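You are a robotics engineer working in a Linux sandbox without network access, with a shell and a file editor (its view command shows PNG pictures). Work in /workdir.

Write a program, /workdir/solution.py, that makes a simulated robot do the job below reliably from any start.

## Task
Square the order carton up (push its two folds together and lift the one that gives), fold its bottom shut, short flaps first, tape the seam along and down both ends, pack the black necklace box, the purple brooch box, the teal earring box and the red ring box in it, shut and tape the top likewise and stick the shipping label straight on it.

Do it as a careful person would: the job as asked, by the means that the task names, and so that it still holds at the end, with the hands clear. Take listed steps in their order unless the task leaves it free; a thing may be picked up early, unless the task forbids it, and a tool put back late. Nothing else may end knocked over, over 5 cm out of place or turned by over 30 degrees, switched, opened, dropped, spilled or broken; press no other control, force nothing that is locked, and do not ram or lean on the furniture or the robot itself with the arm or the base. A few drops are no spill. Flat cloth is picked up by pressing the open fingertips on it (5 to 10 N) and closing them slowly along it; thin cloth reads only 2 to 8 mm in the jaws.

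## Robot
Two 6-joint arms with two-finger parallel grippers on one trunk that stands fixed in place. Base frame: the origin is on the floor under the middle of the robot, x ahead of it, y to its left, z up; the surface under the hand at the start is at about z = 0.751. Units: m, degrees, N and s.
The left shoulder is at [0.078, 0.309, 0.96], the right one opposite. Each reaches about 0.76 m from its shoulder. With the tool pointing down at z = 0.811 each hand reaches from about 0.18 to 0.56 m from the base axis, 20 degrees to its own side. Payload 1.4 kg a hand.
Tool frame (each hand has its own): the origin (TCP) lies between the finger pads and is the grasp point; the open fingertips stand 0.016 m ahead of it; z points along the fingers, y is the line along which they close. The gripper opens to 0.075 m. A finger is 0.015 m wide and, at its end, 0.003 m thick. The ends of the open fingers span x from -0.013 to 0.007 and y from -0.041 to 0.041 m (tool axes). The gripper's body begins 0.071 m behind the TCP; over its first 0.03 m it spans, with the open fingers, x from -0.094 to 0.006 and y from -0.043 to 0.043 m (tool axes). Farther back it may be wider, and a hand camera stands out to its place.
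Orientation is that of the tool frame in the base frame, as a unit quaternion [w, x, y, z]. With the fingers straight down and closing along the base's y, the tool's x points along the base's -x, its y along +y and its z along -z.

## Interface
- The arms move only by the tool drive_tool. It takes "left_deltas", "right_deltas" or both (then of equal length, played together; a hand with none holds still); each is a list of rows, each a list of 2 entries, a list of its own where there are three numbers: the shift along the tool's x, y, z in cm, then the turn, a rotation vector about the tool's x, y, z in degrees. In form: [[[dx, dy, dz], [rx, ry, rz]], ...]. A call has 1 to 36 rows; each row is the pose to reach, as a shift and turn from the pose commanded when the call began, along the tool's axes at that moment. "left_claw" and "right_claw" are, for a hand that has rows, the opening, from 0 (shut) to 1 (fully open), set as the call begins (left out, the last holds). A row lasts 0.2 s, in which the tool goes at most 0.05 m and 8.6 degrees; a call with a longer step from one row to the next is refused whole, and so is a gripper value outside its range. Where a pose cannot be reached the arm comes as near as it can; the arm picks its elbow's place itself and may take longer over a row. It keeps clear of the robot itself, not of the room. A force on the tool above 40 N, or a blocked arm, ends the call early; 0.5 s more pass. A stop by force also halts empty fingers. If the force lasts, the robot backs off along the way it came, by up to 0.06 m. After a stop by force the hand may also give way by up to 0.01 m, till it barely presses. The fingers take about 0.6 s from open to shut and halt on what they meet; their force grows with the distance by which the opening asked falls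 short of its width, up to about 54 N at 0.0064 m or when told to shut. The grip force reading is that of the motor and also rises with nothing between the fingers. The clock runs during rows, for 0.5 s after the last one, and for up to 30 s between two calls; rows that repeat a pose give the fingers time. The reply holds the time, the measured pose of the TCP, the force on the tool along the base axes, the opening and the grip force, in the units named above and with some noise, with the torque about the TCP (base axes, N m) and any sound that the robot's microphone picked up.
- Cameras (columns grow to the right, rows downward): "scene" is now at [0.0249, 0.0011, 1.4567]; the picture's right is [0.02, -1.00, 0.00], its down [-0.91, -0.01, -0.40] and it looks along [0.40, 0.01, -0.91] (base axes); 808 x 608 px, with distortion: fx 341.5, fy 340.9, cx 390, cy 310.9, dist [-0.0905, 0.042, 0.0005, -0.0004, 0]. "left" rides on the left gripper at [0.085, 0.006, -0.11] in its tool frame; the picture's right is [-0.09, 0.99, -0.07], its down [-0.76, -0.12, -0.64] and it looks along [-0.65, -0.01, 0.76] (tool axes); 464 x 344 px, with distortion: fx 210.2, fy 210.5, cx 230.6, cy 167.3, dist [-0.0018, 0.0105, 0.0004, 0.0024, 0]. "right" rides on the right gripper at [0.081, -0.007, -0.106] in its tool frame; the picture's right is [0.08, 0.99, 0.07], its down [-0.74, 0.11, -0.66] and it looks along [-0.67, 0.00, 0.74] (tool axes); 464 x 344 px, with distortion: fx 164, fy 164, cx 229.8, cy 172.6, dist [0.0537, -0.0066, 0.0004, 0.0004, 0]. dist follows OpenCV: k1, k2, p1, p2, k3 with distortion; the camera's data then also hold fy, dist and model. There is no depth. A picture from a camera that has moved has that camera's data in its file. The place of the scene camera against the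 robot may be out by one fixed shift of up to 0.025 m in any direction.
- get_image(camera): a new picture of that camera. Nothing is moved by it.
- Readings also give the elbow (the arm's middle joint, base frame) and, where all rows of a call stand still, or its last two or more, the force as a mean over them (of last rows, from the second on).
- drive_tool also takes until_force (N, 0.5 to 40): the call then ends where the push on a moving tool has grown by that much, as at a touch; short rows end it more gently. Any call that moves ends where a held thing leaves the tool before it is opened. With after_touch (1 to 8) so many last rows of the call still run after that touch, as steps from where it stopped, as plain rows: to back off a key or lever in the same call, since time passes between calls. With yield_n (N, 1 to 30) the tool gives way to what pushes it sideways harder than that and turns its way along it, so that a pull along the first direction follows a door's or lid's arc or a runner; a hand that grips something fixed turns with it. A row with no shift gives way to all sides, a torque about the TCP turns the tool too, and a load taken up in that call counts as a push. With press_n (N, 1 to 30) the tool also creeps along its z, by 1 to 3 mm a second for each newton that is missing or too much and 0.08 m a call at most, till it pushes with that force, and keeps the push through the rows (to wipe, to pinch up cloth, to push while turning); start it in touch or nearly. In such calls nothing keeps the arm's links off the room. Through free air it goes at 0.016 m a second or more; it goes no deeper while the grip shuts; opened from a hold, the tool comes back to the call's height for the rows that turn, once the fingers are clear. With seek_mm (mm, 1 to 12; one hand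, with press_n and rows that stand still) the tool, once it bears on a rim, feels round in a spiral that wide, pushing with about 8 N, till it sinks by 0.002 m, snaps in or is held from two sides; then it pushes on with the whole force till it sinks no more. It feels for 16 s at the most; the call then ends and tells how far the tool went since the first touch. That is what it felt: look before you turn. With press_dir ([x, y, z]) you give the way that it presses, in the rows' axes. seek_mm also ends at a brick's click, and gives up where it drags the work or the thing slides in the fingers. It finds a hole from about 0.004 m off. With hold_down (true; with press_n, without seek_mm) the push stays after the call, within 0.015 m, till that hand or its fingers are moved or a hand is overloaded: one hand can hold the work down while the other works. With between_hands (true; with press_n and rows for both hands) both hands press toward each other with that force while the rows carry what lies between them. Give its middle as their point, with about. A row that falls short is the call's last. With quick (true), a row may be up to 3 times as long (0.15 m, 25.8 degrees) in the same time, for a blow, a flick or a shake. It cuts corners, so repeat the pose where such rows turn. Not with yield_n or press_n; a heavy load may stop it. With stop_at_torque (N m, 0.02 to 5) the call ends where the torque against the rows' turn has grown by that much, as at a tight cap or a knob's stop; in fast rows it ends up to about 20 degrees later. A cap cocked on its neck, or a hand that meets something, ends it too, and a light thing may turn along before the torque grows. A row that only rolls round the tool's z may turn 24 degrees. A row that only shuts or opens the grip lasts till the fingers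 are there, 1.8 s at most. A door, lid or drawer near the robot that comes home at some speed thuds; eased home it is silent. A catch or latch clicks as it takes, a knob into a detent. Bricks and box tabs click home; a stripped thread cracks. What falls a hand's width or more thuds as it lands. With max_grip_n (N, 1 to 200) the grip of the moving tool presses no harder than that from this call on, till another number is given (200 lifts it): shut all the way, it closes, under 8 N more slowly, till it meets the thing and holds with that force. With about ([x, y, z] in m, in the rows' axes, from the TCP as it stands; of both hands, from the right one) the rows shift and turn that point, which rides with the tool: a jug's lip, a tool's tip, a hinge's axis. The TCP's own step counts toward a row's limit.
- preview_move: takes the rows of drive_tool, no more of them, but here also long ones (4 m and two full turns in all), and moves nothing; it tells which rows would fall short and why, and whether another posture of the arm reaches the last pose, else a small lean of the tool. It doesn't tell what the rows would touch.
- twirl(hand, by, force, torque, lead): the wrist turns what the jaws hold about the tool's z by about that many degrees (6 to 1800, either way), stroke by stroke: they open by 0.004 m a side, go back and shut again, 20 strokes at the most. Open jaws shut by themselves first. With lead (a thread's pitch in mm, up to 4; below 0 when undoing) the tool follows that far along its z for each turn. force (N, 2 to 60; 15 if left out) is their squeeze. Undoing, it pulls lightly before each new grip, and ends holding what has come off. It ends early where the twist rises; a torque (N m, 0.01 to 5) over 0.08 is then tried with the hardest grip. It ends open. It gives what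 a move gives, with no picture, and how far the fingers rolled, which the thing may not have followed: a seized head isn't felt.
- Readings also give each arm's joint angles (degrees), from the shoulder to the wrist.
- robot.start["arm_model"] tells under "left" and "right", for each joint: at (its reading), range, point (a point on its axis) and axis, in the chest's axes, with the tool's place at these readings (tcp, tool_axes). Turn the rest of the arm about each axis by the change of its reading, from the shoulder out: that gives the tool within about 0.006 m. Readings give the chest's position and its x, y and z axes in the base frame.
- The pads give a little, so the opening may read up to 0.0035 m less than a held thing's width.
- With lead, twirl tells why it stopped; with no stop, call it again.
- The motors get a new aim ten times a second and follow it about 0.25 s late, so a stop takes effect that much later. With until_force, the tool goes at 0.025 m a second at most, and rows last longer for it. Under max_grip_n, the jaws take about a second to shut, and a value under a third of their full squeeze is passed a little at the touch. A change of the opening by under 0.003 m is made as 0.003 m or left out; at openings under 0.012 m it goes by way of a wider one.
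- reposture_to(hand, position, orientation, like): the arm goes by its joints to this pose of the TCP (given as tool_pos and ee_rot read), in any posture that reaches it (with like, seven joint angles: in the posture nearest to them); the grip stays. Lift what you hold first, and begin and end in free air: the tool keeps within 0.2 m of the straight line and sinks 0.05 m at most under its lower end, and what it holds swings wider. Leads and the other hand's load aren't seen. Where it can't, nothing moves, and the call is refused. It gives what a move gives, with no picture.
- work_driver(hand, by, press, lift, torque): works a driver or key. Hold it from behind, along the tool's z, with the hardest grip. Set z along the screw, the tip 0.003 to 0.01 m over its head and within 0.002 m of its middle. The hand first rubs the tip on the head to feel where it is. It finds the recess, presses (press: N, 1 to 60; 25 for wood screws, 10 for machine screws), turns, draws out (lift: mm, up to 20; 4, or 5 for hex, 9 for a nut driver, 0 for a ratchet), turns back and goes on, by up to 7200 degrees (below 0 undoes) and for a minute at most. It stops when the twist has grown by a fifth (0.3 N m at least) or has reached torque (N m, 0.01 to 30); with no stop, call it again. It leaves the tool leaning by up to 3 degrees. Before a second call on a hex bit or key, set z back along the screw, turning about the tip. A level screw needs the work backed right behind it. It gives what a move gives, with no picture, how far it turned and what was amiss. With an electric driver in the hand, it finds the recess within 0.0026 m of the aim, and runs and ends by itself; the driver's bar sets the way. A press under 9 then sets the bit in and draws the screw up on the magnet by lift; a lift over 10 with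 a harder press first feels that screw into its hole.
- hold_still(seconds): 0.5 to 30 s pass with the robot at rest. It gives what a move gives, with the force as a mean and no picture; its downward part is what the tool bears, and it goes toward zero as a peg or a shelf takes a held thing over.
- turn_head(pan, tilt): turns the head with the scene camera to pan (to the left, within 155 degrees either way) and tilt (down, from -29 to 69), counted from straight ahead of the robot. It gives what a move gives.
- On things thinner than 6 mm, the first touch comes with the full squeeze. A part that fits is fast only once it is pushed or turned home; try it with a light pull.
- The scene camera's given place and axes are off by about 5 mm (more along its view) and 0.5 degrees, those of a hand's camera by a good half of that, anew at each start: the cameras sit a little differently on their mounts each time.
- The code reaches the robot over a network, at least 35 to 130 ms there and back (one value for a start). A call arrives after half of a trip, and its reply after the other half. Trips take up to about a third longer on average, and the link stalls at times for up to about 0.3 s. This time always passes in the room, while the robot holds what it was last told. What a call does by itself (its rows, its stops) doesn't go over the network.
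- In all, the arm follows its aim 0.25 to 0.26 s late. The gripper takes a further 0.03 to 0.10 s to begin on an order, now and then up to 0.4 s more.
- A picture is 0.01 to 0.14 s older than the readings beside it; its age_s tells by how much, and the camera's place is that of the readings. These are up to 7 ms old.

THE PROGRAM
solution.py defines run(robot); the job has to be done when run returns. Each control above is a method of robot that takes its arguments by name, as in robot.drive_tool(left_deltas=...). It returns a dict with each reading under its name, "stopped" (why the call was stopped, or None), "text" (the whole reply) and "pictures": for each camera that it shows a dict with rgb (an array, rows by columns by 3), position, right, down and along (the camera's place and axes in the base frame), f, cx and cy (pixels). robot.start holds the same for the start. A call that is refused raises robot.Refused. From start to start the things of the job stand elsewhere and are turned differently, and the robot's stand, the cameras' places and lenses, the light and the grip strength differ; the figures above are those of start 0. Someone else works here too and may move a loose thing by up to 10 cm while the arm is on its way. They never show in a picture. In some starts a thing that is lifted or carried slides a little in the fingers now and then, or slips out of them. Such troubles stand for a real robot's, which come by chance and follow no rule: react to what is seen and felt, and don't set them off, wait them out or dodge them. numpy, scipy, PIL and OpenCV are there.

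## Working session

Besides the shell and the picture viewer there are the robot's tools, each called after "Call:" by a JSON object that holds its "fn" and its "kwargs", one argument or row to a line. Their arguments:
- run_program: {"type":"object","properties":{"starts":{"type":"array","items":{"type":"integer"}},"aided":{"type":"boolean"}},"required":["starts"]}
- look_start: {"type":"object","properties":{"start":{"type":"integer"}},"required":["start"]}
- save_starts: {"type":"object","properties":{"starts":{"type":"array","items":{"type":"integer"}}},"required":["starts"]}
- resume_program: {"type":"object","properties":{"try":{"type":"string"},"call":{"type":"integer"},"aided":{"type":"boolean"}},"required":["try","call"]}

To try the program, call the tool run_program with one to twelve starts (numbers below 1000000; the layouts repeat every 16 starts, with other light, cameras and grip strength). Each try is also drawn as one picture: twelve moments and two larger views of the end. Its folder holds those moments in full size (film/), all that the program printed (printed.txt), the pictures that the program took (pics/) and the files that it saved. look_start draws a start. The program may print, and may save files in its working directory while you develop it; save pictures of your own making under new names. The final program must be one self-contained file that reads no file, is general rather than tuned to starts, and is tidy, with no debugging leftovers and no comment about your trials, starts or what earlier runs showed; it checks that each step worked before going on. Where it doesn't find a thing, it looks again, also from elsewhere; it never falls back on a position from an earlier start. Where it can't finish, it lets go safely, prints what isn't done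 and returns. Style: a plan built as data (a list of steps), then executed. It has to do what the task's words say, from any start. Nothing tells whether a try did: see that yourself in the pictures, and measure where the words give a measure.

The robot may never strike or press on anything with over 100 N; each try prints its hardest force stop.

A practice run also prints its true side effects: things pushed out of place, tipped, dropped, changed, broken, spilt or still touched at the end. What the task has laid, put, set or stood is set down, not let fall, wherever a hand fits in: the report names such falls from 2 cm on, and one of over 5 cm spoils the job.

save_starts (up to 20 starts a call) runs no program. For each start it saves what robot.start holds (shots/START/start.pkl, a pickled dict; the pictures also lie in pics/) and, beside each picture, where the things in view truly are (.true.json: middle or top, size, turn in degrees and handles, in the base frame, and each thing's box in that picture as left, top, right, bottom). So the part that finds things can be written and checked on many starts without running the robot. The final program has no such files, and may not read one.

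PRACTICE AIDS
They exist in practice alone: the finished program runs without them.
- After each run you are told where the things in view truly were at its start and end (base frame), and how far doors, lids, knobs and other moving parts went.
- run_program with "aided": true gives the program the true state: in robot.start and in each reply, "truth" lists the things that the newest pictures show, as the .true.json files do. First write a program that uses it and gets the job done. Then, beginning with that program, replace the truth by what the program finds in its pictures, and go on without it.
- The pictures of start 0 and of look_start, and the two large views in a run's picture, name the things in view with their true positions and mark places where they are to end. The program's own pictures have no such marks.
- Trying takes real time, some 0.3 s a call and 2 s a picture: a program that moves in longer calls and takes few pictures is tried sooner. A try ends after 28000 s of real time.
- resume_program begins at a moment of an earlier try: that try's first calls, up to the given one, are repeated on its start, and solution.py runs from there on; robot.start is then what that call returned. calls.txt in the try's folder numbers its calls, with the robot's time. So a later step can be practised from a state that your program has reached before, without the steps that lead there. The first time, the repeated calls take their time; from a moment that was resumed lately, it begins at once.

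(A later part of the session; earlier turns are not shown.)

```bash
cd /workdir && cat dev/erect.py
```

```text
# ---------------------------------------------------------------- squaring the carton up and turning it over

FLAT, FLAT_GYRATION = (LENGTH + WIDTH, DEPTH + 2 * FLAP), 0.1
OPENING = [0, 20, 12, 0.02, 56, 18, 5, -0.055], [0.01, 12, 12, 0.02, 8, 6, 5, 0.012]
OPENED, AJAR, SHEARED, FLAP_GAP = 87.0, 30.0, 151.0, 0.042


def opening_hands(c, x, angle, off=0.0, up=0.0):
    """The left fingers lean away from their fold and stop the lower layer; the right ones overhang theirs and lift the upper."""
    u, v = c.R[:, 0], -c.R[:, 2]
    R = turn(v, -np.interp(angle, [50, 90], [19, 37])) @ leaning(v, x[1])
    S = turn(v, 3 - max(0, angle - 40) * 0.35) @ leaning(v, x[2])
    foot = c.corners()[0] + x[0] * v + (up - CARD) * Z + (np.interp(angle, [54, 85], [0, abs(x[3])]) - 0.007) * u
    wall = turn(v, -angle) @ u
    edge = foot + (LENGTH + 0.001) * u + WIDTH * wall - np.interp(angle, [0, 10, 20, 45], [-0.001, 0, 0.004, 0.012]) * Z
    return {"left": (foot + np.interp(angle, [40, 52], [0, 0.025]) * wall - off * u - R @ [0.007 * np.tanh(x[1] / 5), -0.003, TIP[2]], R),
            "right": (edge + off * u - S @ [0.007 * np.tanh(x[2] / 5), 0.003, TIP[2]], S)}


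def flap_grasp(c, x, up=0.0, off=0.0):
    """The left hand's pose with the back wall's bottom flap between its fingers."""
    way, tilt, pitch, aside = np.minimum(x, [64, 30, 22, 0])
    R = c.R @ turn(X, -pitch) @ frame(turn(Y, -way) @ -Z, x=-X) @ turn(X, tilt)
    bite = 0.024 / math.cos(math.radians(way))
    return c.hinge(2) + c.R @ [max(aside, -0.07), 0, FLAP + off] - R @ [0.007, -up, TIP[2] - bite], R


def flap_pinch(c, side, way, pitch, aside=0.0, up=0.0):
    """A hand's pose with the edge of an upright flap between its fingers."""
    along = c.side(side)[1] * way
    return c.hinge(side) + (FLAP - 0.012) * c.flap(side)[0] + up * Z + aside * along, leaning(along, min(pitch, 66))


def opening_cost(job, c, x, want=0.012):
    """How awkward it is to open a flat carton and then take hold of it."""
    room, blocks = job.room, job.room.blocks(["carton", "table"])
    opened = c.sheared(AJAR)
    return (sum(room.squeeze(opening_hands(c, x, *key), 0, blocks, want) for key in ((0, 0.008), (AJAR, 0.01), (60,), (OPENED,)))
            + sum(room.squeeze({"left": flap_grasp(opened, x[4:], 0.012, off)}, FLAP_GAP, blocks, want) for off in (0, 0.03))
            + 100 * max(0, abs(x[0]) - 0.03, abs(x[3]) - 0.06) + max(0, max(x[1:3]) - 35) / 3)


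def opening_plan(job):
    return tune(partial(opening_cost, job, job.carton), *OPENING, 5, 15)


def pushed(place, push):
    """Where the flat carton (x, y, yaw) gets to, and with it the fingertip that pushes it, and the way of the push.

    A push is: the edge, how far aside from its middle, and how far.
    """
    edge, aside, far = push.T
    first, bend = np.radians(place[..., 2] + 90 * edge), -aside * far / FLAT_GYRATION ** 2
    middle, way = place[..., 0] + 1j * place[..., 1] + far * np.exp(1j * (first + bend / 2)), np.exp(1j * (first + bend))
    finger = middle + way * (1j * aside - np.where(edge % 2, FLAT[1], FLAT[0]) / 2)
    return [np.stack([v.real, v.imag, last], -1) for v, last in ((middle, place[..., 2] + np.degrees(bend)), (finger, 0 * far), (way, 0 * far))]


def gulf(a, b):
    """How far apart two places (x, y, yaw) of the carton are."""
    return np.linalg.norm((a - b) * [1, 1, 0.003], axis=-1)


def opening_place(job):
    """A place near the flat carton at which it can be opened."""
    c = job.carton

    def cost(place, x, want):
        return opening_cost(job, c.moved(*place), x, want) + 2 * job.crowding(c.moved(*place)) + 12 * gulf(place, c.place)

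    place, _ = tune(lambda x: cost(x, OPENING[0], 0.025), [0.435, -0.25, -97], [0.025, 0.06, 11], 5, 30)
    return tune(lambda x: cost(x[:3], x[3:], 0.022), [*place, *OPENING[0]], [0.012, 0.012, 6, *OPENING[1]], 8, 20)[0][:3]


def first_pushes(job, goal):
    """The pushes with which the shortest ways of the flat carton to a goal begin."""
    pushes = np.array([(edge, aside, stroke / (1 + (aside / FLAT_GYRATION) ** 2))
                       for edge, aside, stroke in product(range(4), np.linspace(-0.1, 0.1, 9), (0.018, 0.03, 0.045, 0.07, 0.1))])
    rim = np.array([(edge, aside * FLAT[1 - edge % 2] / 2, 0) for edge, aside in product(range(4), np.linspace(-1, 1, 7)[1:])])

    def space(points):
        return job.room.space(points + job.room.level * Z, "carton")

    places, spent, first, best = np.array([job.carton.place]), np.zeros(1), None, np.full(len(pushes), np.inf)
    for _ in range(4):
        before, push = places.repeat(len(pushes), 0), np.tile(pushes, (len(places), 1))
        first = np.arange(len(pushes)) if first is None else first.repeat(len(pushes))
        (_, start, way), (places, end, _) = pushed(before, push * LEVEL), pushed(before, push)
        outlines = [pushed(p[:, None], np.tile(rim.T[..., None], len(p)).transpose(1, 2, 0))[1] for p in (places, (before + places) / 2)]
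        faults = [0.012 - space(outline).min(1) for outline in outlines] + [0.022 - space(start - 0.015 * way), 0.36 - places[:, 0]]
        faults += [limit for p in (start - 0.015 * way, end) for limit in (0.245 - p[:, 0], p[:, 0] - 0.64)]
        spent = spent.repeat(len(pushes)) + 0.005 + 0.08 * gulf(places, before) + 4 * np.maximum(faults, 0).sum(0)
        score = spent + gulf(places, goal)
        np.minimum.at(best, first, score)
        order = score.argsort()
        keep = order[np.sort(np.unique(np.round(places[order] / [0.015, 0.015, 6]), axis=0, return_index=True)[1])[:40]]
        places, spent, first = places[keep], spent[keep], first[keep]
    return pushes[best.argsort()], np.sort(best)


def place_flat_carton(job):
    """Push the flat carton by its edges till both hands have room at its folds."""
    room, goal = job.room, None
    for _ in range(10):
        c, blocks = job.carton, room.blocks(["carton", "table"])
        awkward = opening_plan(job)[1] if c.skew < 20 else 0
        if awkward < 1.2:
            return
        if goal is None:
            goal = opening_place(job)
            log('   goal', c.place, goal)
        pushes, scores = first_pushes(job, goal)
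        if scores[0] > gulf(goal, c.place) and awkward < 6 or gulf(goal, c.place) < 0.01:
            return

        def finger(push, x, s, off=0.0, up=0.0):
            _, point, way = pushed(c.place, push * [1, 1, s])
            R = turn(Y, -x[0]) @ turn(X, x[1]) @ turn(Z, x[2]) @ DOWN
            return touch(point - off * way, way, R)[0] * LEVEL + touch((room.level + 0.001 + up) * Z, -Z, R)[0] * Z, R

        plans, keys = [], ((0, 0.012, 0.04), (0, 0.012), (0.5,), (1, 0.008))
        for push, score in zip(pushes, scores):
            if len(plans) == 12 or any(plan[0] < score + 0.005 for plan in plans):
                break
            hand = "left" if pushed(c.place, push)[1][1] > -0.02 else "right"
            x, cost = tune(lambda x: sum(room.squeeze({hand: finger(push, x, *key)}, 0, blocks, 0.015) for key in keys),
                           [10, 0, 0], [12, 8, 35], 4, 12)
            plans.append((score + cost / 100, hand, push, x))
        _, hand, push, x = min(plans, key=lambda plan: plan[0])
        log('   push', hand, push, x, len(plans), '->', pushed(c.place, push)[0])
        job.go(hand, finger(push, x, 0, 0.012, 0.04), 0)
        job.move({hand: [finger(push, x, 0, 0.012)] + [finger(push, x, s) for s in np.linspace(0, 1, 5)]}, step=0.01)
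        job.move({hand: [finger(push, x, 1, 0.008), finger(push, x, 1, 0.008, 0.04)]})
        job.expect(c.moved(*pushed(c.place, push)[0]))
        job.park(hand)
        see_carton(job)
    raise Trouble("the flat carton does not get to a free place")


def open_carton(job):
    """Push the two folds together and lift the one that gives."""
    c = job.carton
    if c.skew > 20:
        return
    x, _ = opening_plan(job)
    u, start, hard = c.R[:, 0], max(0, c.skew - 3), 14 + 3 * job.tries
    amiss = dict.fromkeys(HANDS, NONE)

    def hands(*state):
        return {h: (p + amiss[h], R) for h, (p, R) in opening_hands(c, x, *state).items()}

    def lift(angles, step, stop, down, push, **options):
        job.move([hands(a) for a in angles], step=step, push={"left": stop * u - down * Z, "right": push}, **options)

    job.go("left", hands(start, 0.005, 0.05)["left"], 0)
    job.go("right", hands(start, 0.013, 0.05)["right"], 0)
    check(np.linalg.norm(see_carton(job).p - c.p) < 0.008, "the carton has been moved")
    job.move({"left": hands(start, 0.003, 0.012)["left"], "right": hands(start, 0.013, 0.015)["right"]}, step=0.015)
    job.move({"left": hands(start)["left"], "right": hands(start, 0.013)["right"]}, step=0.005, push={"left": -6 * Z})
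    lift([start], 0.005, 0, 6, NONE, rest=1)
    lift([start], 0.005, 5, 6, -7 * u, rest=4)
    amiss.update({h: np.clip((arm.pose[0] - arm.aim[0]) @ u * 0.7, -0.01, 0.01) * u for h, arm in job.arm.items()})
    lift([start + 4.7], 0.002, hard, 6, -(hard + 3) * u)
    lift([start + 9.5], 0.003, hard, 6, -(hard + 3) * u)
    lift([start + 15, start + 20], 0.006, 7, 3, -8 * u)
    lift(np.linspace(start + 25, 40, 4), 0.013, 4, 0, -4 * u - Z)
    lift(np.linspace(45, OPENED, 9), 0.012, 2.5, 0, -2.5 * u - Z)
    lift(np.linspace(OPENED, AJAR, 12), 0.008, 0, 0, NONE)
    job.move([hands(AJAR, 0.01), hands(AJAR, 0.01, 0.04)])
    job.expect(c.sheared(AJAR))
    job.park()
    check(see_carton(job).skew > 20, "the carton has not opened")


def stand_carton_up(job):
    """Take the opened carton by its upper bottom flap and stand it on its top flaps."""
    room, c = job.room, job.carton
    if c.R[2, 2] > 0.9:
        return

    def poses(x):
        end = Carton([x[4], x[5], room.level + DEPTH / 2 + FLAP], turn(Z, x[6]), c.skew)
        shut, flush, down = flap_grasp(c, x[:4]), *(flap_grasp(m, x[:4] * [1, 0, 0, 1]) for m in (c, end))
        load = (filled(c.blocks(), 0.3) - flush[0]) @ flush[1]

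        def clear(pose):
            return raised(pose, max(0, room.level + 0.04 - pose[0][2] - (load @ pose[1][2]).min()))

        return end, [flap_grasp(c, x[:4], 0.012, off) for off in (0.035, 0)] + [clear(blend(shut, down, s)) for s in (0.1, 0.4, 0.7, 1)] + [down]

    def cost(x):
        end, way = poses(x)
        return (sum(room.squeeze({"left": pose}, FLAP_GAP, blocks, 0.015) for pose in way) + 2 * job.crowding(end)
                + room.squeeze({"left": flap_pinch(end, 3, -1, 55, 0, 0.045), "right": flap_pinch(end, 1, 1, 30, 0, 0.045)}, 0.04, blocks) / 2)

    blocks = room.blocks(["carton"])
    x, _ = tune(cost, [*OPENING[0][4:], 0.41, -0.19, -65], [*OPENING[1][4:], 0.025, 0.03, 12], 7, 20)
    end, way = poses(x)
    log('   grasp', x)
    job.go("left", way[0], FLAP_GAP)
    job.move({"left": way[1]}, step=0.01)
    job.jaws("left", 0)
    job.move({"left": way[2:-1]})
    job.move({"left": way[-1]}, step=0.01)
    job.jaws("left", 0.03)
    job.move({"left": backed(way[-2], 0.01)})
    job.expect(end)
    job.park()
    check(see_carton(job).R[2, 2] > 0.9, "the carton does not stand")


def square_carton(job):
    """Each hand takes a short flap, and they shear the walls so far past square that they spring back to it."""
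    room, far, blocks = job.room, SHEARED, job.room.blocks(["carton"])

    def awkward(place):
        square = job.carton.sheared(90).moved(*place)
        return 4 * job.crowding(square, want=0.022) + sum(room.squeeze(short_fingers(square, TUCKING, a), 0, blocks) for a in (0, 145))

    goal, _ = tune(awkward, FOR_SQUARING, [0.015, 0.025, 8], 6, 20)
    for _ in range(4):
        c = job.carton
        if abs(c.skew - 89) < 6:
            return

        def state(x, s):
            keys = [[c.skew, *c.place, *x[:2]], [far, *x[8:], *x[:2] + x[2:4]], [90, *goal, *x[:2] + x[4:6]]]
            skew, *place, yaw, left, right = (np.interp(s, [0, 1, 2], values) for values in np.transpose(keys))
            return Carton([*place, c.p[2]], turn(Z, yaw), skew), {"left": (3, -1, left, x[6]), "right": (1, 1, right, x[7])}

        def hands(x, s, up=0.0):
            m, grips = state(x, s)
            return {h: flap_pinch(m, *grip, up) for h, grip in grips.items()}

        def cost(x):
            return (sum(room.squeeze(hands(x, s, up), up, blocks) for s, up in ((0, 0.045), (0.5, 0.012), (1, 0.012), (2, 0.04)))
                    + 3 * sum(job.crowding(state(x, s)[0], want=0.02) for s in (0.5, 1, 1.5)))

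        x, _ = tune(cost, [45, 28, 0, 0, 0, 0, 0, 0, *goal + [0, 0, 100 - far]], [12, 12, 6, 6, 6, 6, 0.008, 0.008, 0.02, 0.025, 12], 8, 24)
        log('   square', x)
        for hand in HANDS:
            job.go(hand, hands(x, 0, 0.045)[hand], 0.04)
        job.move(hands(x, 0), step=0.02)
        job.jaws(HANDS, 0)
        job.move([hands(x, s, 0.012) for s in np.linspace(0, 1, 14)], step=0.02)
        job.move([hands(x, s, 0.012) for s in np.linspace(1, 2, 9)[1:]] + [hands(x, 2)], step=0.02)
        job.jaws(HANDS, 0.024)
        job.move(hands(x, 2, 0.04))
        job.expect(state(x, 2)[0])
        job.park()
        skew = see_carton(job).skew
        far = np.clip(far + 90 - skew if (far > 90) == (skew < 90) else 180 - far + skew - 90, 20, 160)
    raise Trouble("the carton does not stay square")


def turn_carton_over(job):
    """Clamp the carton between two fingertips, lift it so that it swings round, and lay it on its taped end."""
    room, c = job.room, job.carton
    out, deep, end, clamp = 0.066, 0.078, LENGTH / 2 + CARD, 5.5

    def state(x, s, off=0.0):
        """From 0 to 1 the carton is lifted, till 2 carried, till 3 laid down."""
        k = np.interp(s, [0.5, 2], [0, 1])
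        K, foot = turn(Z, x[12] * k) @ c.R, np.r_[c.p[:2], room.level]
        R = K @ turn(Y, np.interp(s, [0, 0.4, 0.8, 1, 2, 3], [0, 18, 46, 100, 100, 180]))
        up = foot - out * c.R[:, 0] + np.interp(s, [0, 1], [0.17 - deep, 0.215]) * Z
        arc = turn(Y, np.interp(s, [2, 3], [-85, 0])) @ [end + out, 0, deep] - end * X
        down = [x[13], x[14], room.level + np.interp(s, [2, 2.1], [0.03, 0])] + turn(Z, x[12]) @ c.R @ arc
        axle, across, hands = up + np.interp(s, [1, 2], [0, 1]) * (down - up), K[:, 1], {}
        for hand, side, (first, last) in zip(HANDS, (1, -1), x[:12].reshape(2, 2, 3)):
            lean, pitch, roll = first + k * (last - first)
            axes = K @ turn(Y, -pitch) @ turn(X, -side * lean) @ DOWN @ turn(Z, side * roll)
            hands[hand] = touch(axle + side * across * (WIDTH / 2 + CARD + off), -side * across, axes)
        return Carton(axle + R @ [out, 0, deep - 0.05], R, c.skew, c.flaps), across, hands

    def cost(x):
        keys = [state(x, *key) for key in ((0, 0), (0, 0.02), (1, 0), (2, 0), (3, 0), (3, 0.02))]
        return sum(room.squeeze(hands, 0, blocks, snug=m.blocks()) for m, _, hands in keys) + sum(job.crowding(m) for m, _, _ in keys[2:5])

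    def carry(stages, force, **options):
        _, across, hands = zip(*(state(x, s) for s in stages))
        job.move(list(hands), step=0.02, spin=8, **options,
                 push={h: [force * (0.08 * Z - side * n) for n in across] for h, side in zip(HANDS, (1, -1))})

    blocks = room.blocks(["carton"])
    x, _ = tune(cost, [42, 50, -18, 42, 40, -18, 42, 12, -16, 42, 35, -16, 32, 0.465, -0.2], [5, 12, 3] * 4 + [10, 0.012, 0.015], 8, 20)
    for hand in HANDS:
        job.go(hand, state(x, 0, 0.02)[2][hand], 0)
    carry([0], 0)
    carry([0], clamp, rest=2)
    for a, b in pairwise([0, 0.4, 0.8, 1, 2, 2.1, 2.3, 2.5, 2.75, 3]):
        carry(np.linspace(a, b, round((b - a) / 0.05) + 1)[1:], clamp)
    carry([3], 0, rest=2)
    over, _, hands = state(x, 3, 0.025)
    job.move(hands, step=0.02)
    job.expect(Carton([*over.p[:2], room.level + DEPTH / 2 + CARD / 2], over.R @ turn(Y, 180), 90, [[0] * 4, [90] * 4]))
    job.park()
    see_carton(job)
```

```bash
cd /workdir && cat dev/flaps.py dev/tape.py
```

```text
# ---------------------------------------------------------------- shifting the carton and folding its flaps

STRADDLE, HOOK = 0.04, 0.055

# For each hand: its short flap, how far it bends it, and its usual lean. An empty carton has room for more than a full one.
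TUCKING = {"left": (3, 162, [14, -16, 90, -15, 9, 0, 0.028]), "right": (1, 162, [14, 10, -90, -15, -6, 0, -0.028])}
BENDING = {"left": (3, 138, [38, 0, 0, -5, 0, 0, 0]), "right": (1, 130, [18, 22, -60, -5, -5, 0, 0])}


def shift_carton(job, goal):
    """Bring the open carton to a place (x, y, yaw) by one of its upright flaps. Without a bottom it would shear if it were drawn."""
    room = job.room
    for _ in range(5):
        c, now = job.carton, job.carton.place
        if (np.abs(goal - now) < [0.01, 0.015, 3.5]).all():
            return

        def state(x, s):
            return c.moved(*(now + s * min(1, x[2]) * (goal - now)))

        def hold(hand, side, way, x, s, up=0.0):
            return {hand: flap_pinch(state(x, s), side, way, *x[:2], up)}

        def stretch(how, x):
            return 8 * (1 - x[2]) - min(12, *(job.arm[how[0]].margin(hold(*how, x, *key)[how[0]]) for key in keys))

        def cost(how, x):
            return 5 * max(0, 1 - x[2]) + sum(room.squeeze(hold(*how, x, s, up), 0.03, blocks, snug=np.delete(state(x, s).blocks(), 4 + how[1], 0))
                                              for s, up in keys)

        blocks, keys = room.blocks(["carton"]), ((0, 0), (0, 0.042), (1, 0), (1, 0.042))
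        guesses = sorted(min((stretch(how, x) + abs(x[0] - 25) / 40 + how[1] % 2, how, x) for x in product(range(-45, 66, 10), [0], [1.1, 0.5]))
                         for how in product(HANDS, np.flatnonzero(c.flaps[0] < 20), (1, -1)))
        check(guesses, "the carton has no flap to be drawn by")
        x, _, how = min(((*tune(partial(cost, how), x, [12, 0.012, 0.1], 3, 12), how) for _, how, x in guesses[:3]), key=lambda plan: round(plan[1], 1))
        log('   by', how[0], int(how[1]), how[2], x, '%.1f' % _)
        job.go(how[0], hold(*how, x, 0, 0.042)[how[0]], 0.04)
        job.move(hold(*how, x, 0), step=0.02)
        job.jaws(how[0], 0)
        job.move([hold(*how, x, s, 0.004 if c.flaps[1].min() > 45 else 0.03) for s in np.linspace(0, 1, 7)] + [hold(*how, x, 1)], step=0.02)
        job.jaws(how[0], 0.025)
        job.move(hold(*how, x, 1, 0.042))
        job.expect(state(x, 1))
        job.park(how[0])
        see_carton(job)
    raise Trouble("the carton does not stay where it is put")


def short_fingers(c, plan, angle, r=0.05, off=0.0):
    """The hands' poses with a fingertip on each short flap."""
    poses = {}
    for hand, (side, most, x) in plan.items():
        (run, face), (_, along, out) = c.flap(side, 0, min(angle, most)), c.side(side)
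        lean, aside, roll = x[:3] + np.interp(angle, [most - 78, most], [0, 1]) * np.array(x[3:6])
        R = turn(along, lean) @ turn(out, aside) @ turn(Z, roll) @ frame(-Z, x=out)
        poses[hand] = touch(c.hinge(side) + r * run + (CARD / 2 + off) * face + x[6] * along, -face, R)
    return poses


def fold_short_flaps(job, usual):
    """Both hands bend the short flaps well past flat, so that they stay down."""
    room, c, plan = job.room, job.carton, dict(usual)
    if c.flaps[0, 1::2].min() > 76:
        return
    deepest, ready, blocks = usual["left"][1], (0, 0.09, 0.015), room.blocks(["carton"])
    keys = [(k, c.folded(0, k[0], 0, k[0]).blocks()) for k in (ready, (0, 0.058), (90,), (130,))]
    for hand, (side, most, x) in usual.items():
        x, _ = tune(lambda x: sum(room.squeeze(short_fingers(c, {**plan, hand: (side, most, x)}, *k), 0, blocks, snug=b) for k, b in keys),
                    x, [3, 8, 12, 2, 5, 8, 0.008], 6, 20)
        plan[hand] = side, most, x
    fingers = partial(short_fingers, c, plan)
    for hand in HANDS:
        job.go(hand, fingers(*ready)[hand], 0)
    job.move([fingers(0, 0.058, 0.015), fingers(0, 0.058)], step=0.02)
    angles = np.r_[8:46:7.5, 55:deepest:9, deepest]
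    job.move([fingers(a, np.interp(a, [0, 90], [0.058, 0.05])) for a in angles], step=0.02,
             push={h: [-c.flap(side, 0, a)[1] * np.interp(a, [0, 40, 140, 162], [0.5, 3.5, 3.5, 6]) for a in angles] for h, (side, _, _) in plan.items()})
    job.move(fingers(deepest - 18), push={h: NONE for h in HANDS})
    job.move([fingers(a) for a in range(deepest - 38, 39, -20)] + [fingers(*ready)], step=0.02)
    job.expect(c.folded(0, deepest - 67, 0, deepest - 67))
    job.park()
    check(see_carton(job, flaps=True).flaps[0, 1::2].min() > 52, "a short flap has not stayed down")


def trap_short_flaps(job):
    """The right hand holds both short flaps flat while the left twists the far long flap over them."""
    room, c = job.room, job.carton
    if c.flaps[0, 1::2].min() > 82:
        return
    u, v = c.R[:, 0], c.R[:, 1]

    def pinch(x, angle, off=0.0):
        return c.hinge(2) + (FLAP - 0.014 + off) * c.flap(2, 0, angle)[0] + x[1] * u, turn(u, angle) @ leaning(u, x[0])

    def bar(x, up):
        high = max(0, up - 0.04)
        R = turn(u, x[3] + 250 * high) @ leaning(u, 600 * high - 35)
        return c.p + (DEPTH / 2 - 0.008 + up) * Z - 0.054 * u + x[2] * v - R @ [-0.008, 0, TIP[2]], R

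    blocks, near_flap = room.blocks(["carton"]), c.blocks()[4:5]
    x, _ = tune(lambda x: sum(room.squeeze({"left": pinch(x, a, off), "right": bar(x, up)}, 0, blocks, snug=near_flap)
                              for a, off, up in ((0, 0.045, 0.09), (0, 0, 0.04), (34, 0, 0))) + room.squeeze({"left": pinch(x, 70)}, 0, blocks),
                [78, -0.08, 0, 14], [5, 0.003, 0.004, 4], 4, 15)
    job.go("left", pinch(x, 0, 0.045), 0.034)
    job.move({"left": pinch(x, 0)})
    job.jaws("left", 0)
    job.go("right", bar(x, 0.09), 0)
    job.move({"right": [bar(x, 0.04), bar(x, 0)]}, step=0.01, push={"right": [NONE, -2 * Z]})
    job.bear(right=np.clip(job.arm["right"].felt[2], -5.5, -1) * Z)
    job.move({"left": [pinch(x, a) for a in (5, 10, 15, 20, 27, 34)]}, push={"left": -4 * Z})
    job.move({"right": [bar(x, 0.04), bar(x, 0.09)]}, push={"right": [NONE] * 2})
    job.expect(c.folded(0, 85, 34, 85))
    job.park("right")
    job.move({"left": [pinch(x, a) for a in (42, 51, 60, 70)]})
    job.move({"left": [pinch(x, 52), pinch(x, 36)]}, step=0.008, push={"left": NONE})
    job.jaws("left", 0.025)
    job.move({"left": pinch(x, 36, 0.04)})
    job.expect(c.folded(0, 85, 34, 85))
    job.park()
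    flaps = see_carton(job, flaps=True).flaps[0]
    check(flaps[2] > 20 and flaps[1::2].min() > 76, "the far long flap does not hold the short ones down")


def fold_long_flaps(job):
    """Fold both long flaps flat. The left hand ends up holding them, a finger on each.

    While the near flap is pushed over, the left hand has one finger on the far flap and one behind the far wall.
    """
    room, c = job.room, job.carton
    u, v = c.R[:, 0], c.R[:, 1]

    def spot(side, along, angle, r, off=0.0):
        run, face = c.flap(side, 0, angle)
        return c.hinge(side) + r * run + (CARD / 2 + off) * face + along * u

    def near(x, angle, *where):
        return touch(spot(0, -0.005, angle, *where), -c.flap(0, 0, angle)[1], turn(u, x[0]) @ turn(Z, x[1]) @ leaning(u, x[2]))

    def hook(x, *where):
        R = turn(u, -28) @ leaning(u, x[3])
        return spot(2, -0.005, *where) - R @ [0.007, -HOOK / 2, TIP[2]], R

    def astride(x, *where):
        R = turn(Z, x[5]) @ leaning(u, x[4])
        return spot(2, -0.048, *where) - R @ [0.007, STRADDLE / 2, TIP[2]], R

    def fold(hand, finger, side, angles, reach, backing):
        more, other = NONE, other_hand(hand)
        for angle in angles:
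            force = more - min(5, (angle - c.flaps[0, side]) / (3 + 2 * side)) * c.flap(side, 0, angle)[1]
            job.move({hand: finger(x, angle, reach - angle / 6500), other: job.arm[other].aim}, step=0.007,
                     push={hand: force, other: backing - 0.8 * (force @ v) * v})
            more = np.clip(more + job.arm[hand].felt - force, -2.5, 2.5)

    blocks = room.blocks(["carton"])
    keys = [(left, a, b, c.folded(a[0], 90, b[0], 90).blocks()) for left, a, b in (
        (hook, (0, 0.012, 0.02), (30, 0.05, 0.02)), (hook, (0, 0.06), (90, 0.04)), (hook, (90, 0.046), (90, 0.046)),
        (astride, (90, 0.046), (46, 0.085, 0.02)), (astride, (90, 0.046), (90, 0.054)))]
    x, _ = tune(lambda x: sum(room.squeeze({"left": left(x, *b), "right": near(x, *a)}, {"left": HOOK if left is hook else STRADDLE, "right": 0},
                                           blocks, snug=shape) for left, a, b, shape in keys),
                [42, 0, -8, 50, 52, -5], [8, 15, 10, 10, 10, 10], 5, 20)
    job.go("left", hook(x, c.flaps[0, 2], 0.05, 0.025), HOOK)
    job.go("right", near(x, 0, 0.02, 0.025), 0)
    job.move({"left": hook(x, c.flaps[0, 2], 0.048), "right": near(x, 0, 0.012)})
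    fold("left", hook, 2, [a for a in (16, 32, 50, 70, 90) if a > min(c.flaps[0, 2] + 8, 80)], 0.053, NONE)
    job.move({"left": hook(x, 90, 0.047), "right": [near(x, 0, 0.012, 0.006), near(x, min(0, c.flaps[0, 0]), 0.06, 0.004)]}, step=0.015,
             push={"left": -7 * Z, "right": [NONE] * 2})
    fold("right", near, 0, (14, 28, 43, 58, 75, 90), 0.06, -7 * Z)
    pin = near(x, 90, 0.046)
    job.move({"left": [hook(x, 65, 0.043), hook(x, 46, 0.05), hook(x, 46, 0.07, 0.02)], "right": pin}, step=0.015,
             push={"left": [NONE] * 3, "right": [-8 * Z] * 3})
    job.move({"left": [astride(x, 46, 0.085, 0.02), astride(x, 46, 0.055)]}, step=0.012, claws={"left": STRADDLE / FULL_GAP})
    angles = (55, 65, 75, 83, 90)
    job.move({"left": [astride(x, a, 0.054) for a in angles]}, step=0.007, push={"left": [-c.flap(2, 0, a)[1] * (a - 46) / 9 for a in angles]})
    job.bear(left=-14 * Z, right=NONE)
    job.move({"right": [raised(pin, 0.015), near(x, 90, -0.02, 0.05)]})
    job.expect(c.folded(90, 90, 90, 90))
    job.park("right")
    check(see_carton(job, flaps=True).flaps[0, ::2].min() > 82, "a long flap has got away")


# ---------------------------------------------------------------- taping

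GUN_GRASP = np.array([-0.078, -0.025, -0.008]), turn(Y, -25) @ frame(-Z, x=X)
GUN_WEIGHT, HOLD_DOWN = 4.0, 20.0

# The roller's way: along the seam from its middle, height over the lid, the gun's tilt,
# the push along and up, and the length of a row. Each part ends with a stretch on which tape is laid.
UP_THE_FIRST_END = [(-0.14, -0.042, 85, 0, 0, 0.015), (-0.121, -0.042, 85, 0, 0, 0.01), (-0.121, -0.042, 85, 2.5, 0, 0.001),
                    (-0.121, -0.044, 85, 5, 0, 0.001), (-0.121, -0.034, 85, 5, 0.5, 0.002), (-0.121, -0.008, 85, 4.7, 0.5, 0.004)]
TO_THE_MIDDLE = [(-0.121, -0.005, 85, 0.5, 0.5, 0.001), (-0.122, 0.014, 85, 0, 0.8, 0.005), (-0.102, 0.014, 85, 0.4, 0, 0.005),
                 (-0.099, 0.011, 85, 0.4, -4.8, 0.001), (-0.008, 0.011, 80, 0.4, -5.2, 0.007)]
ALONG_THE_REST = [(0.099, 0.011, 42, 0.3, -5, 0.01)]
DOWN_THE_OTHER_END = [(0.102, 0.011, 41, 0.3, -0.5, 0.002), (0.126, 0.014, 36, 0.5, 0, 0.006), (0.126, -0.008, 33, 0, -0.5, 0.006),
                      (0.121, -0.01, 33, -5, -0.3, 0.0015), (0.122, -0.044, 33, -5.2, -0.4, 0.004)]
CUT = [(0.122 + max(0, tilt - 48) / 2000, -0.044, tilt, -5, 0, 0.005) for tilt in (44, 49, 53, 57)]


def take_gun(job):
    """The wrist may only get askew to the handle, so a pinch with the fingertips first turns the gun into line."""
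    room, arm = job.room, job.arm["right"]
    for _ in range(4):
        gun = job.things["gun"]
        poses = [(gun.at(GUN_GRASP[0]), turn(Z, askew) @ gun.R @ GUN_GRASP[1]) for askew in range(38)]
        pose = max(poses, key=lambda p: min(3, arm.margin(p), arm.margin(raised(p, 0.07))))
        job.go("right", raised(pose, 0.07), 0.06)
        if np.linalg.norm(see_gun(job, "right").at(GUN_GRASP[0]) - pose[0]) < 0.005:
            break
    job.move({"right": raised(pose, 0.02)}, step=0.015)
    job.jaws("right", 0.016, max_grip_n=200)
    job.jaws("right", 0.036)
    job.move({"right": pose}, step=0.01)
    job.jaws("right", 0, rows=4)
    check(0.018 < arm.gap < 0.028, "the tape gun's handle is not between the fingers")
    arm.weight, arm.weight_at = GUN_WEIGHT, GUN_GRASP[1].T @ ([-0.005, -0.012, 0] - GUN_GRASP[0])
    room.carry("right", "gun")
    job.move({"right": raised(pose, 0.1)}, step=0.015)


def tape_seam(job):
    """Roll the tape up one end, along the seam and down the other end, and cut it there."""
    room, c, left, right = job.room, job.carton, job.arm["left"], job.arm["right"]
    way, across, lid = -c.R[:, 0], c.R[:, 1], c.lid

    def roller(s, z, tilt, *_):
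        nose = turn(across, tilt) @ -way
        R = np.c_[nose, cross(nose, across), -across] @ job.held.R.T
        return lid + s * way + z * Z - R @ job.held.at(Gun.ROLLER), R

    def roll(row):
        job.move({"right": roller(*row)}, step=row[5], spin=4, push={"right": (1 + 0.2 * job.tries) * (row[3] * way + row[4] * Z)})
        p, R = right.pose; d = p + R @ right.at - lid; a = (R @ job.held.R)[:, 0]
        log('   roller s %.0f c %.0f z %.0f tilt %.0f' % (1000 * d @ way, 1000 * d @ across, 1000 * d[2], math.degrees(math.atan2(-a[2], -a @ way))), 'F', np.round([right.felt @ way, right.felt @ across, right.felt[2]], 1))

    def lay(rows):
        right.at = see_held_gun(job).at(Gun.ROLLER)
        for row in rows:
            roll(row)
        check(job.heard("rip"), "no tape runs off the gun")

    def beside(x):
        return touch(lid + 0.056 * across + x[2] * way, -Z, turn(Z, x[0]) @ leaning(-across, x[1]) @ turn(Z, x[3]))

    see_held_gun(job)
    swept = [room.balls("right", right.ahead(right.joints(roller(*row)), NONE)) for row in (*ALONG_THE_REST, *DOWN_THE_OTHER_END[1:3], CUT[2])]
    blocks = np.vstack([room.blocks(["carton"]), block(lid + 0.15 * Z, c.R, [0.7, 0.05, 0.3])])

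    def hindrance(x):
        cost = room.squeeze({"left": beside(x)}, 0, blocks, snug=c.blocks())
        if cost > 8:
            return cost + 8
        arm = link_balls(left.kin, left.ahead(left.joints(beside(x)), -14 * Z))
        return cost + 4 * max(0, 1 - min(room.between(arm, balls) for balls in swept) / 0.02) ** 2

    x, _ = tune(hindrance, [45, 70, 0.03, 0], [12, 6, 0.004, 15], 5, 15)
    job.go("right", roller(-0.15, -0.042, 85))
    job.bear(left=-HOLD_DOWN * Z)
    lay(UP_THE_FIRST_END)
    lay(TO_THE_MIDDLE)
    job.bear(left=NONE, right=-6 * Z)
    job.move({"left": [raised(left.aim, 0.015), raised(beside(x), 0.015), beside(x)]}, step=0.015, claws={"left": 0})
    job.bear(left=-7 * Z)
    lay(ALONG_THE_REST)
    job.bear(left=2 * way - HOLD_DOWN * Z)
    lay(DOWN_THE_OTHER_END)
    for row in CUT:
        roll(row)
        if job.heard("snap"):
            break
    roll((0.15, -0.04, row[2], 0, 0, 0.008))
    job.bear(left=NONE)
    job.move({"left": [raised(backed(left.aim, 0.005), 0.02), raised(backed(left.aim, 0.04), 0.04)]})
    roll((0.16, 0.05, row[2], 0, 0, 0.025))
    right.at = TIP


def put_gun_back(job):
    room, arm, home = job.room, job.arm["right"], job.gun_home
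    held = see_held_gun(job)
    poses = [(home.p - R @ held.p, R) for R in (turn(Z, askew) @ home.R @ held.R.T for askew in range(42))]
    pose = max(poses, key=lambda p: min(3, arm.margin(p), arm.margin(raised(p, 0.07))))
    job.go("right", raised(pose, 0.07))
    job.move({"right": raised(pose, 0.004)}, step=0.015)
    arm.weight = 0.0
    job.move({"right": pose}, rest=1)
    job.jaws("right", 0.045)
    room.drop("right")
    job.move({"right": raised(pose, 0.07)})
    job.note("gun", Gun(pose[0] + pose[1] @ held.p, pose[1] @ held.R))
    job.park()
    see_gun(job)


def straighten_gun(job):
    """Where the wrist could only set the gun down askew, push its handle back."""
    home, spot = job.gun_home, np.array([-0.17, -0.037, -0.012])
    for _ in range(3):
        gun = see_gun(job)
        if bearing(home.R.T @ gun.R[:, 0]) < 15:
            return
        start, end = (touch(g.at(spot - off * Y), g.R[:, 1], leaning(home.R[:, 0], 10)) for g, off in ((gun, 0.015), (home, 0.005)))
        job.go("right", raised(start, 0.06), 0)
        job.move({"right": [start, end, raised(blend(end, start, 0.1), 0.005), raised(end, 0.06)]}, step=0.012)
        job.park()
    raise Trouble("the tape gun lies askew")
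```

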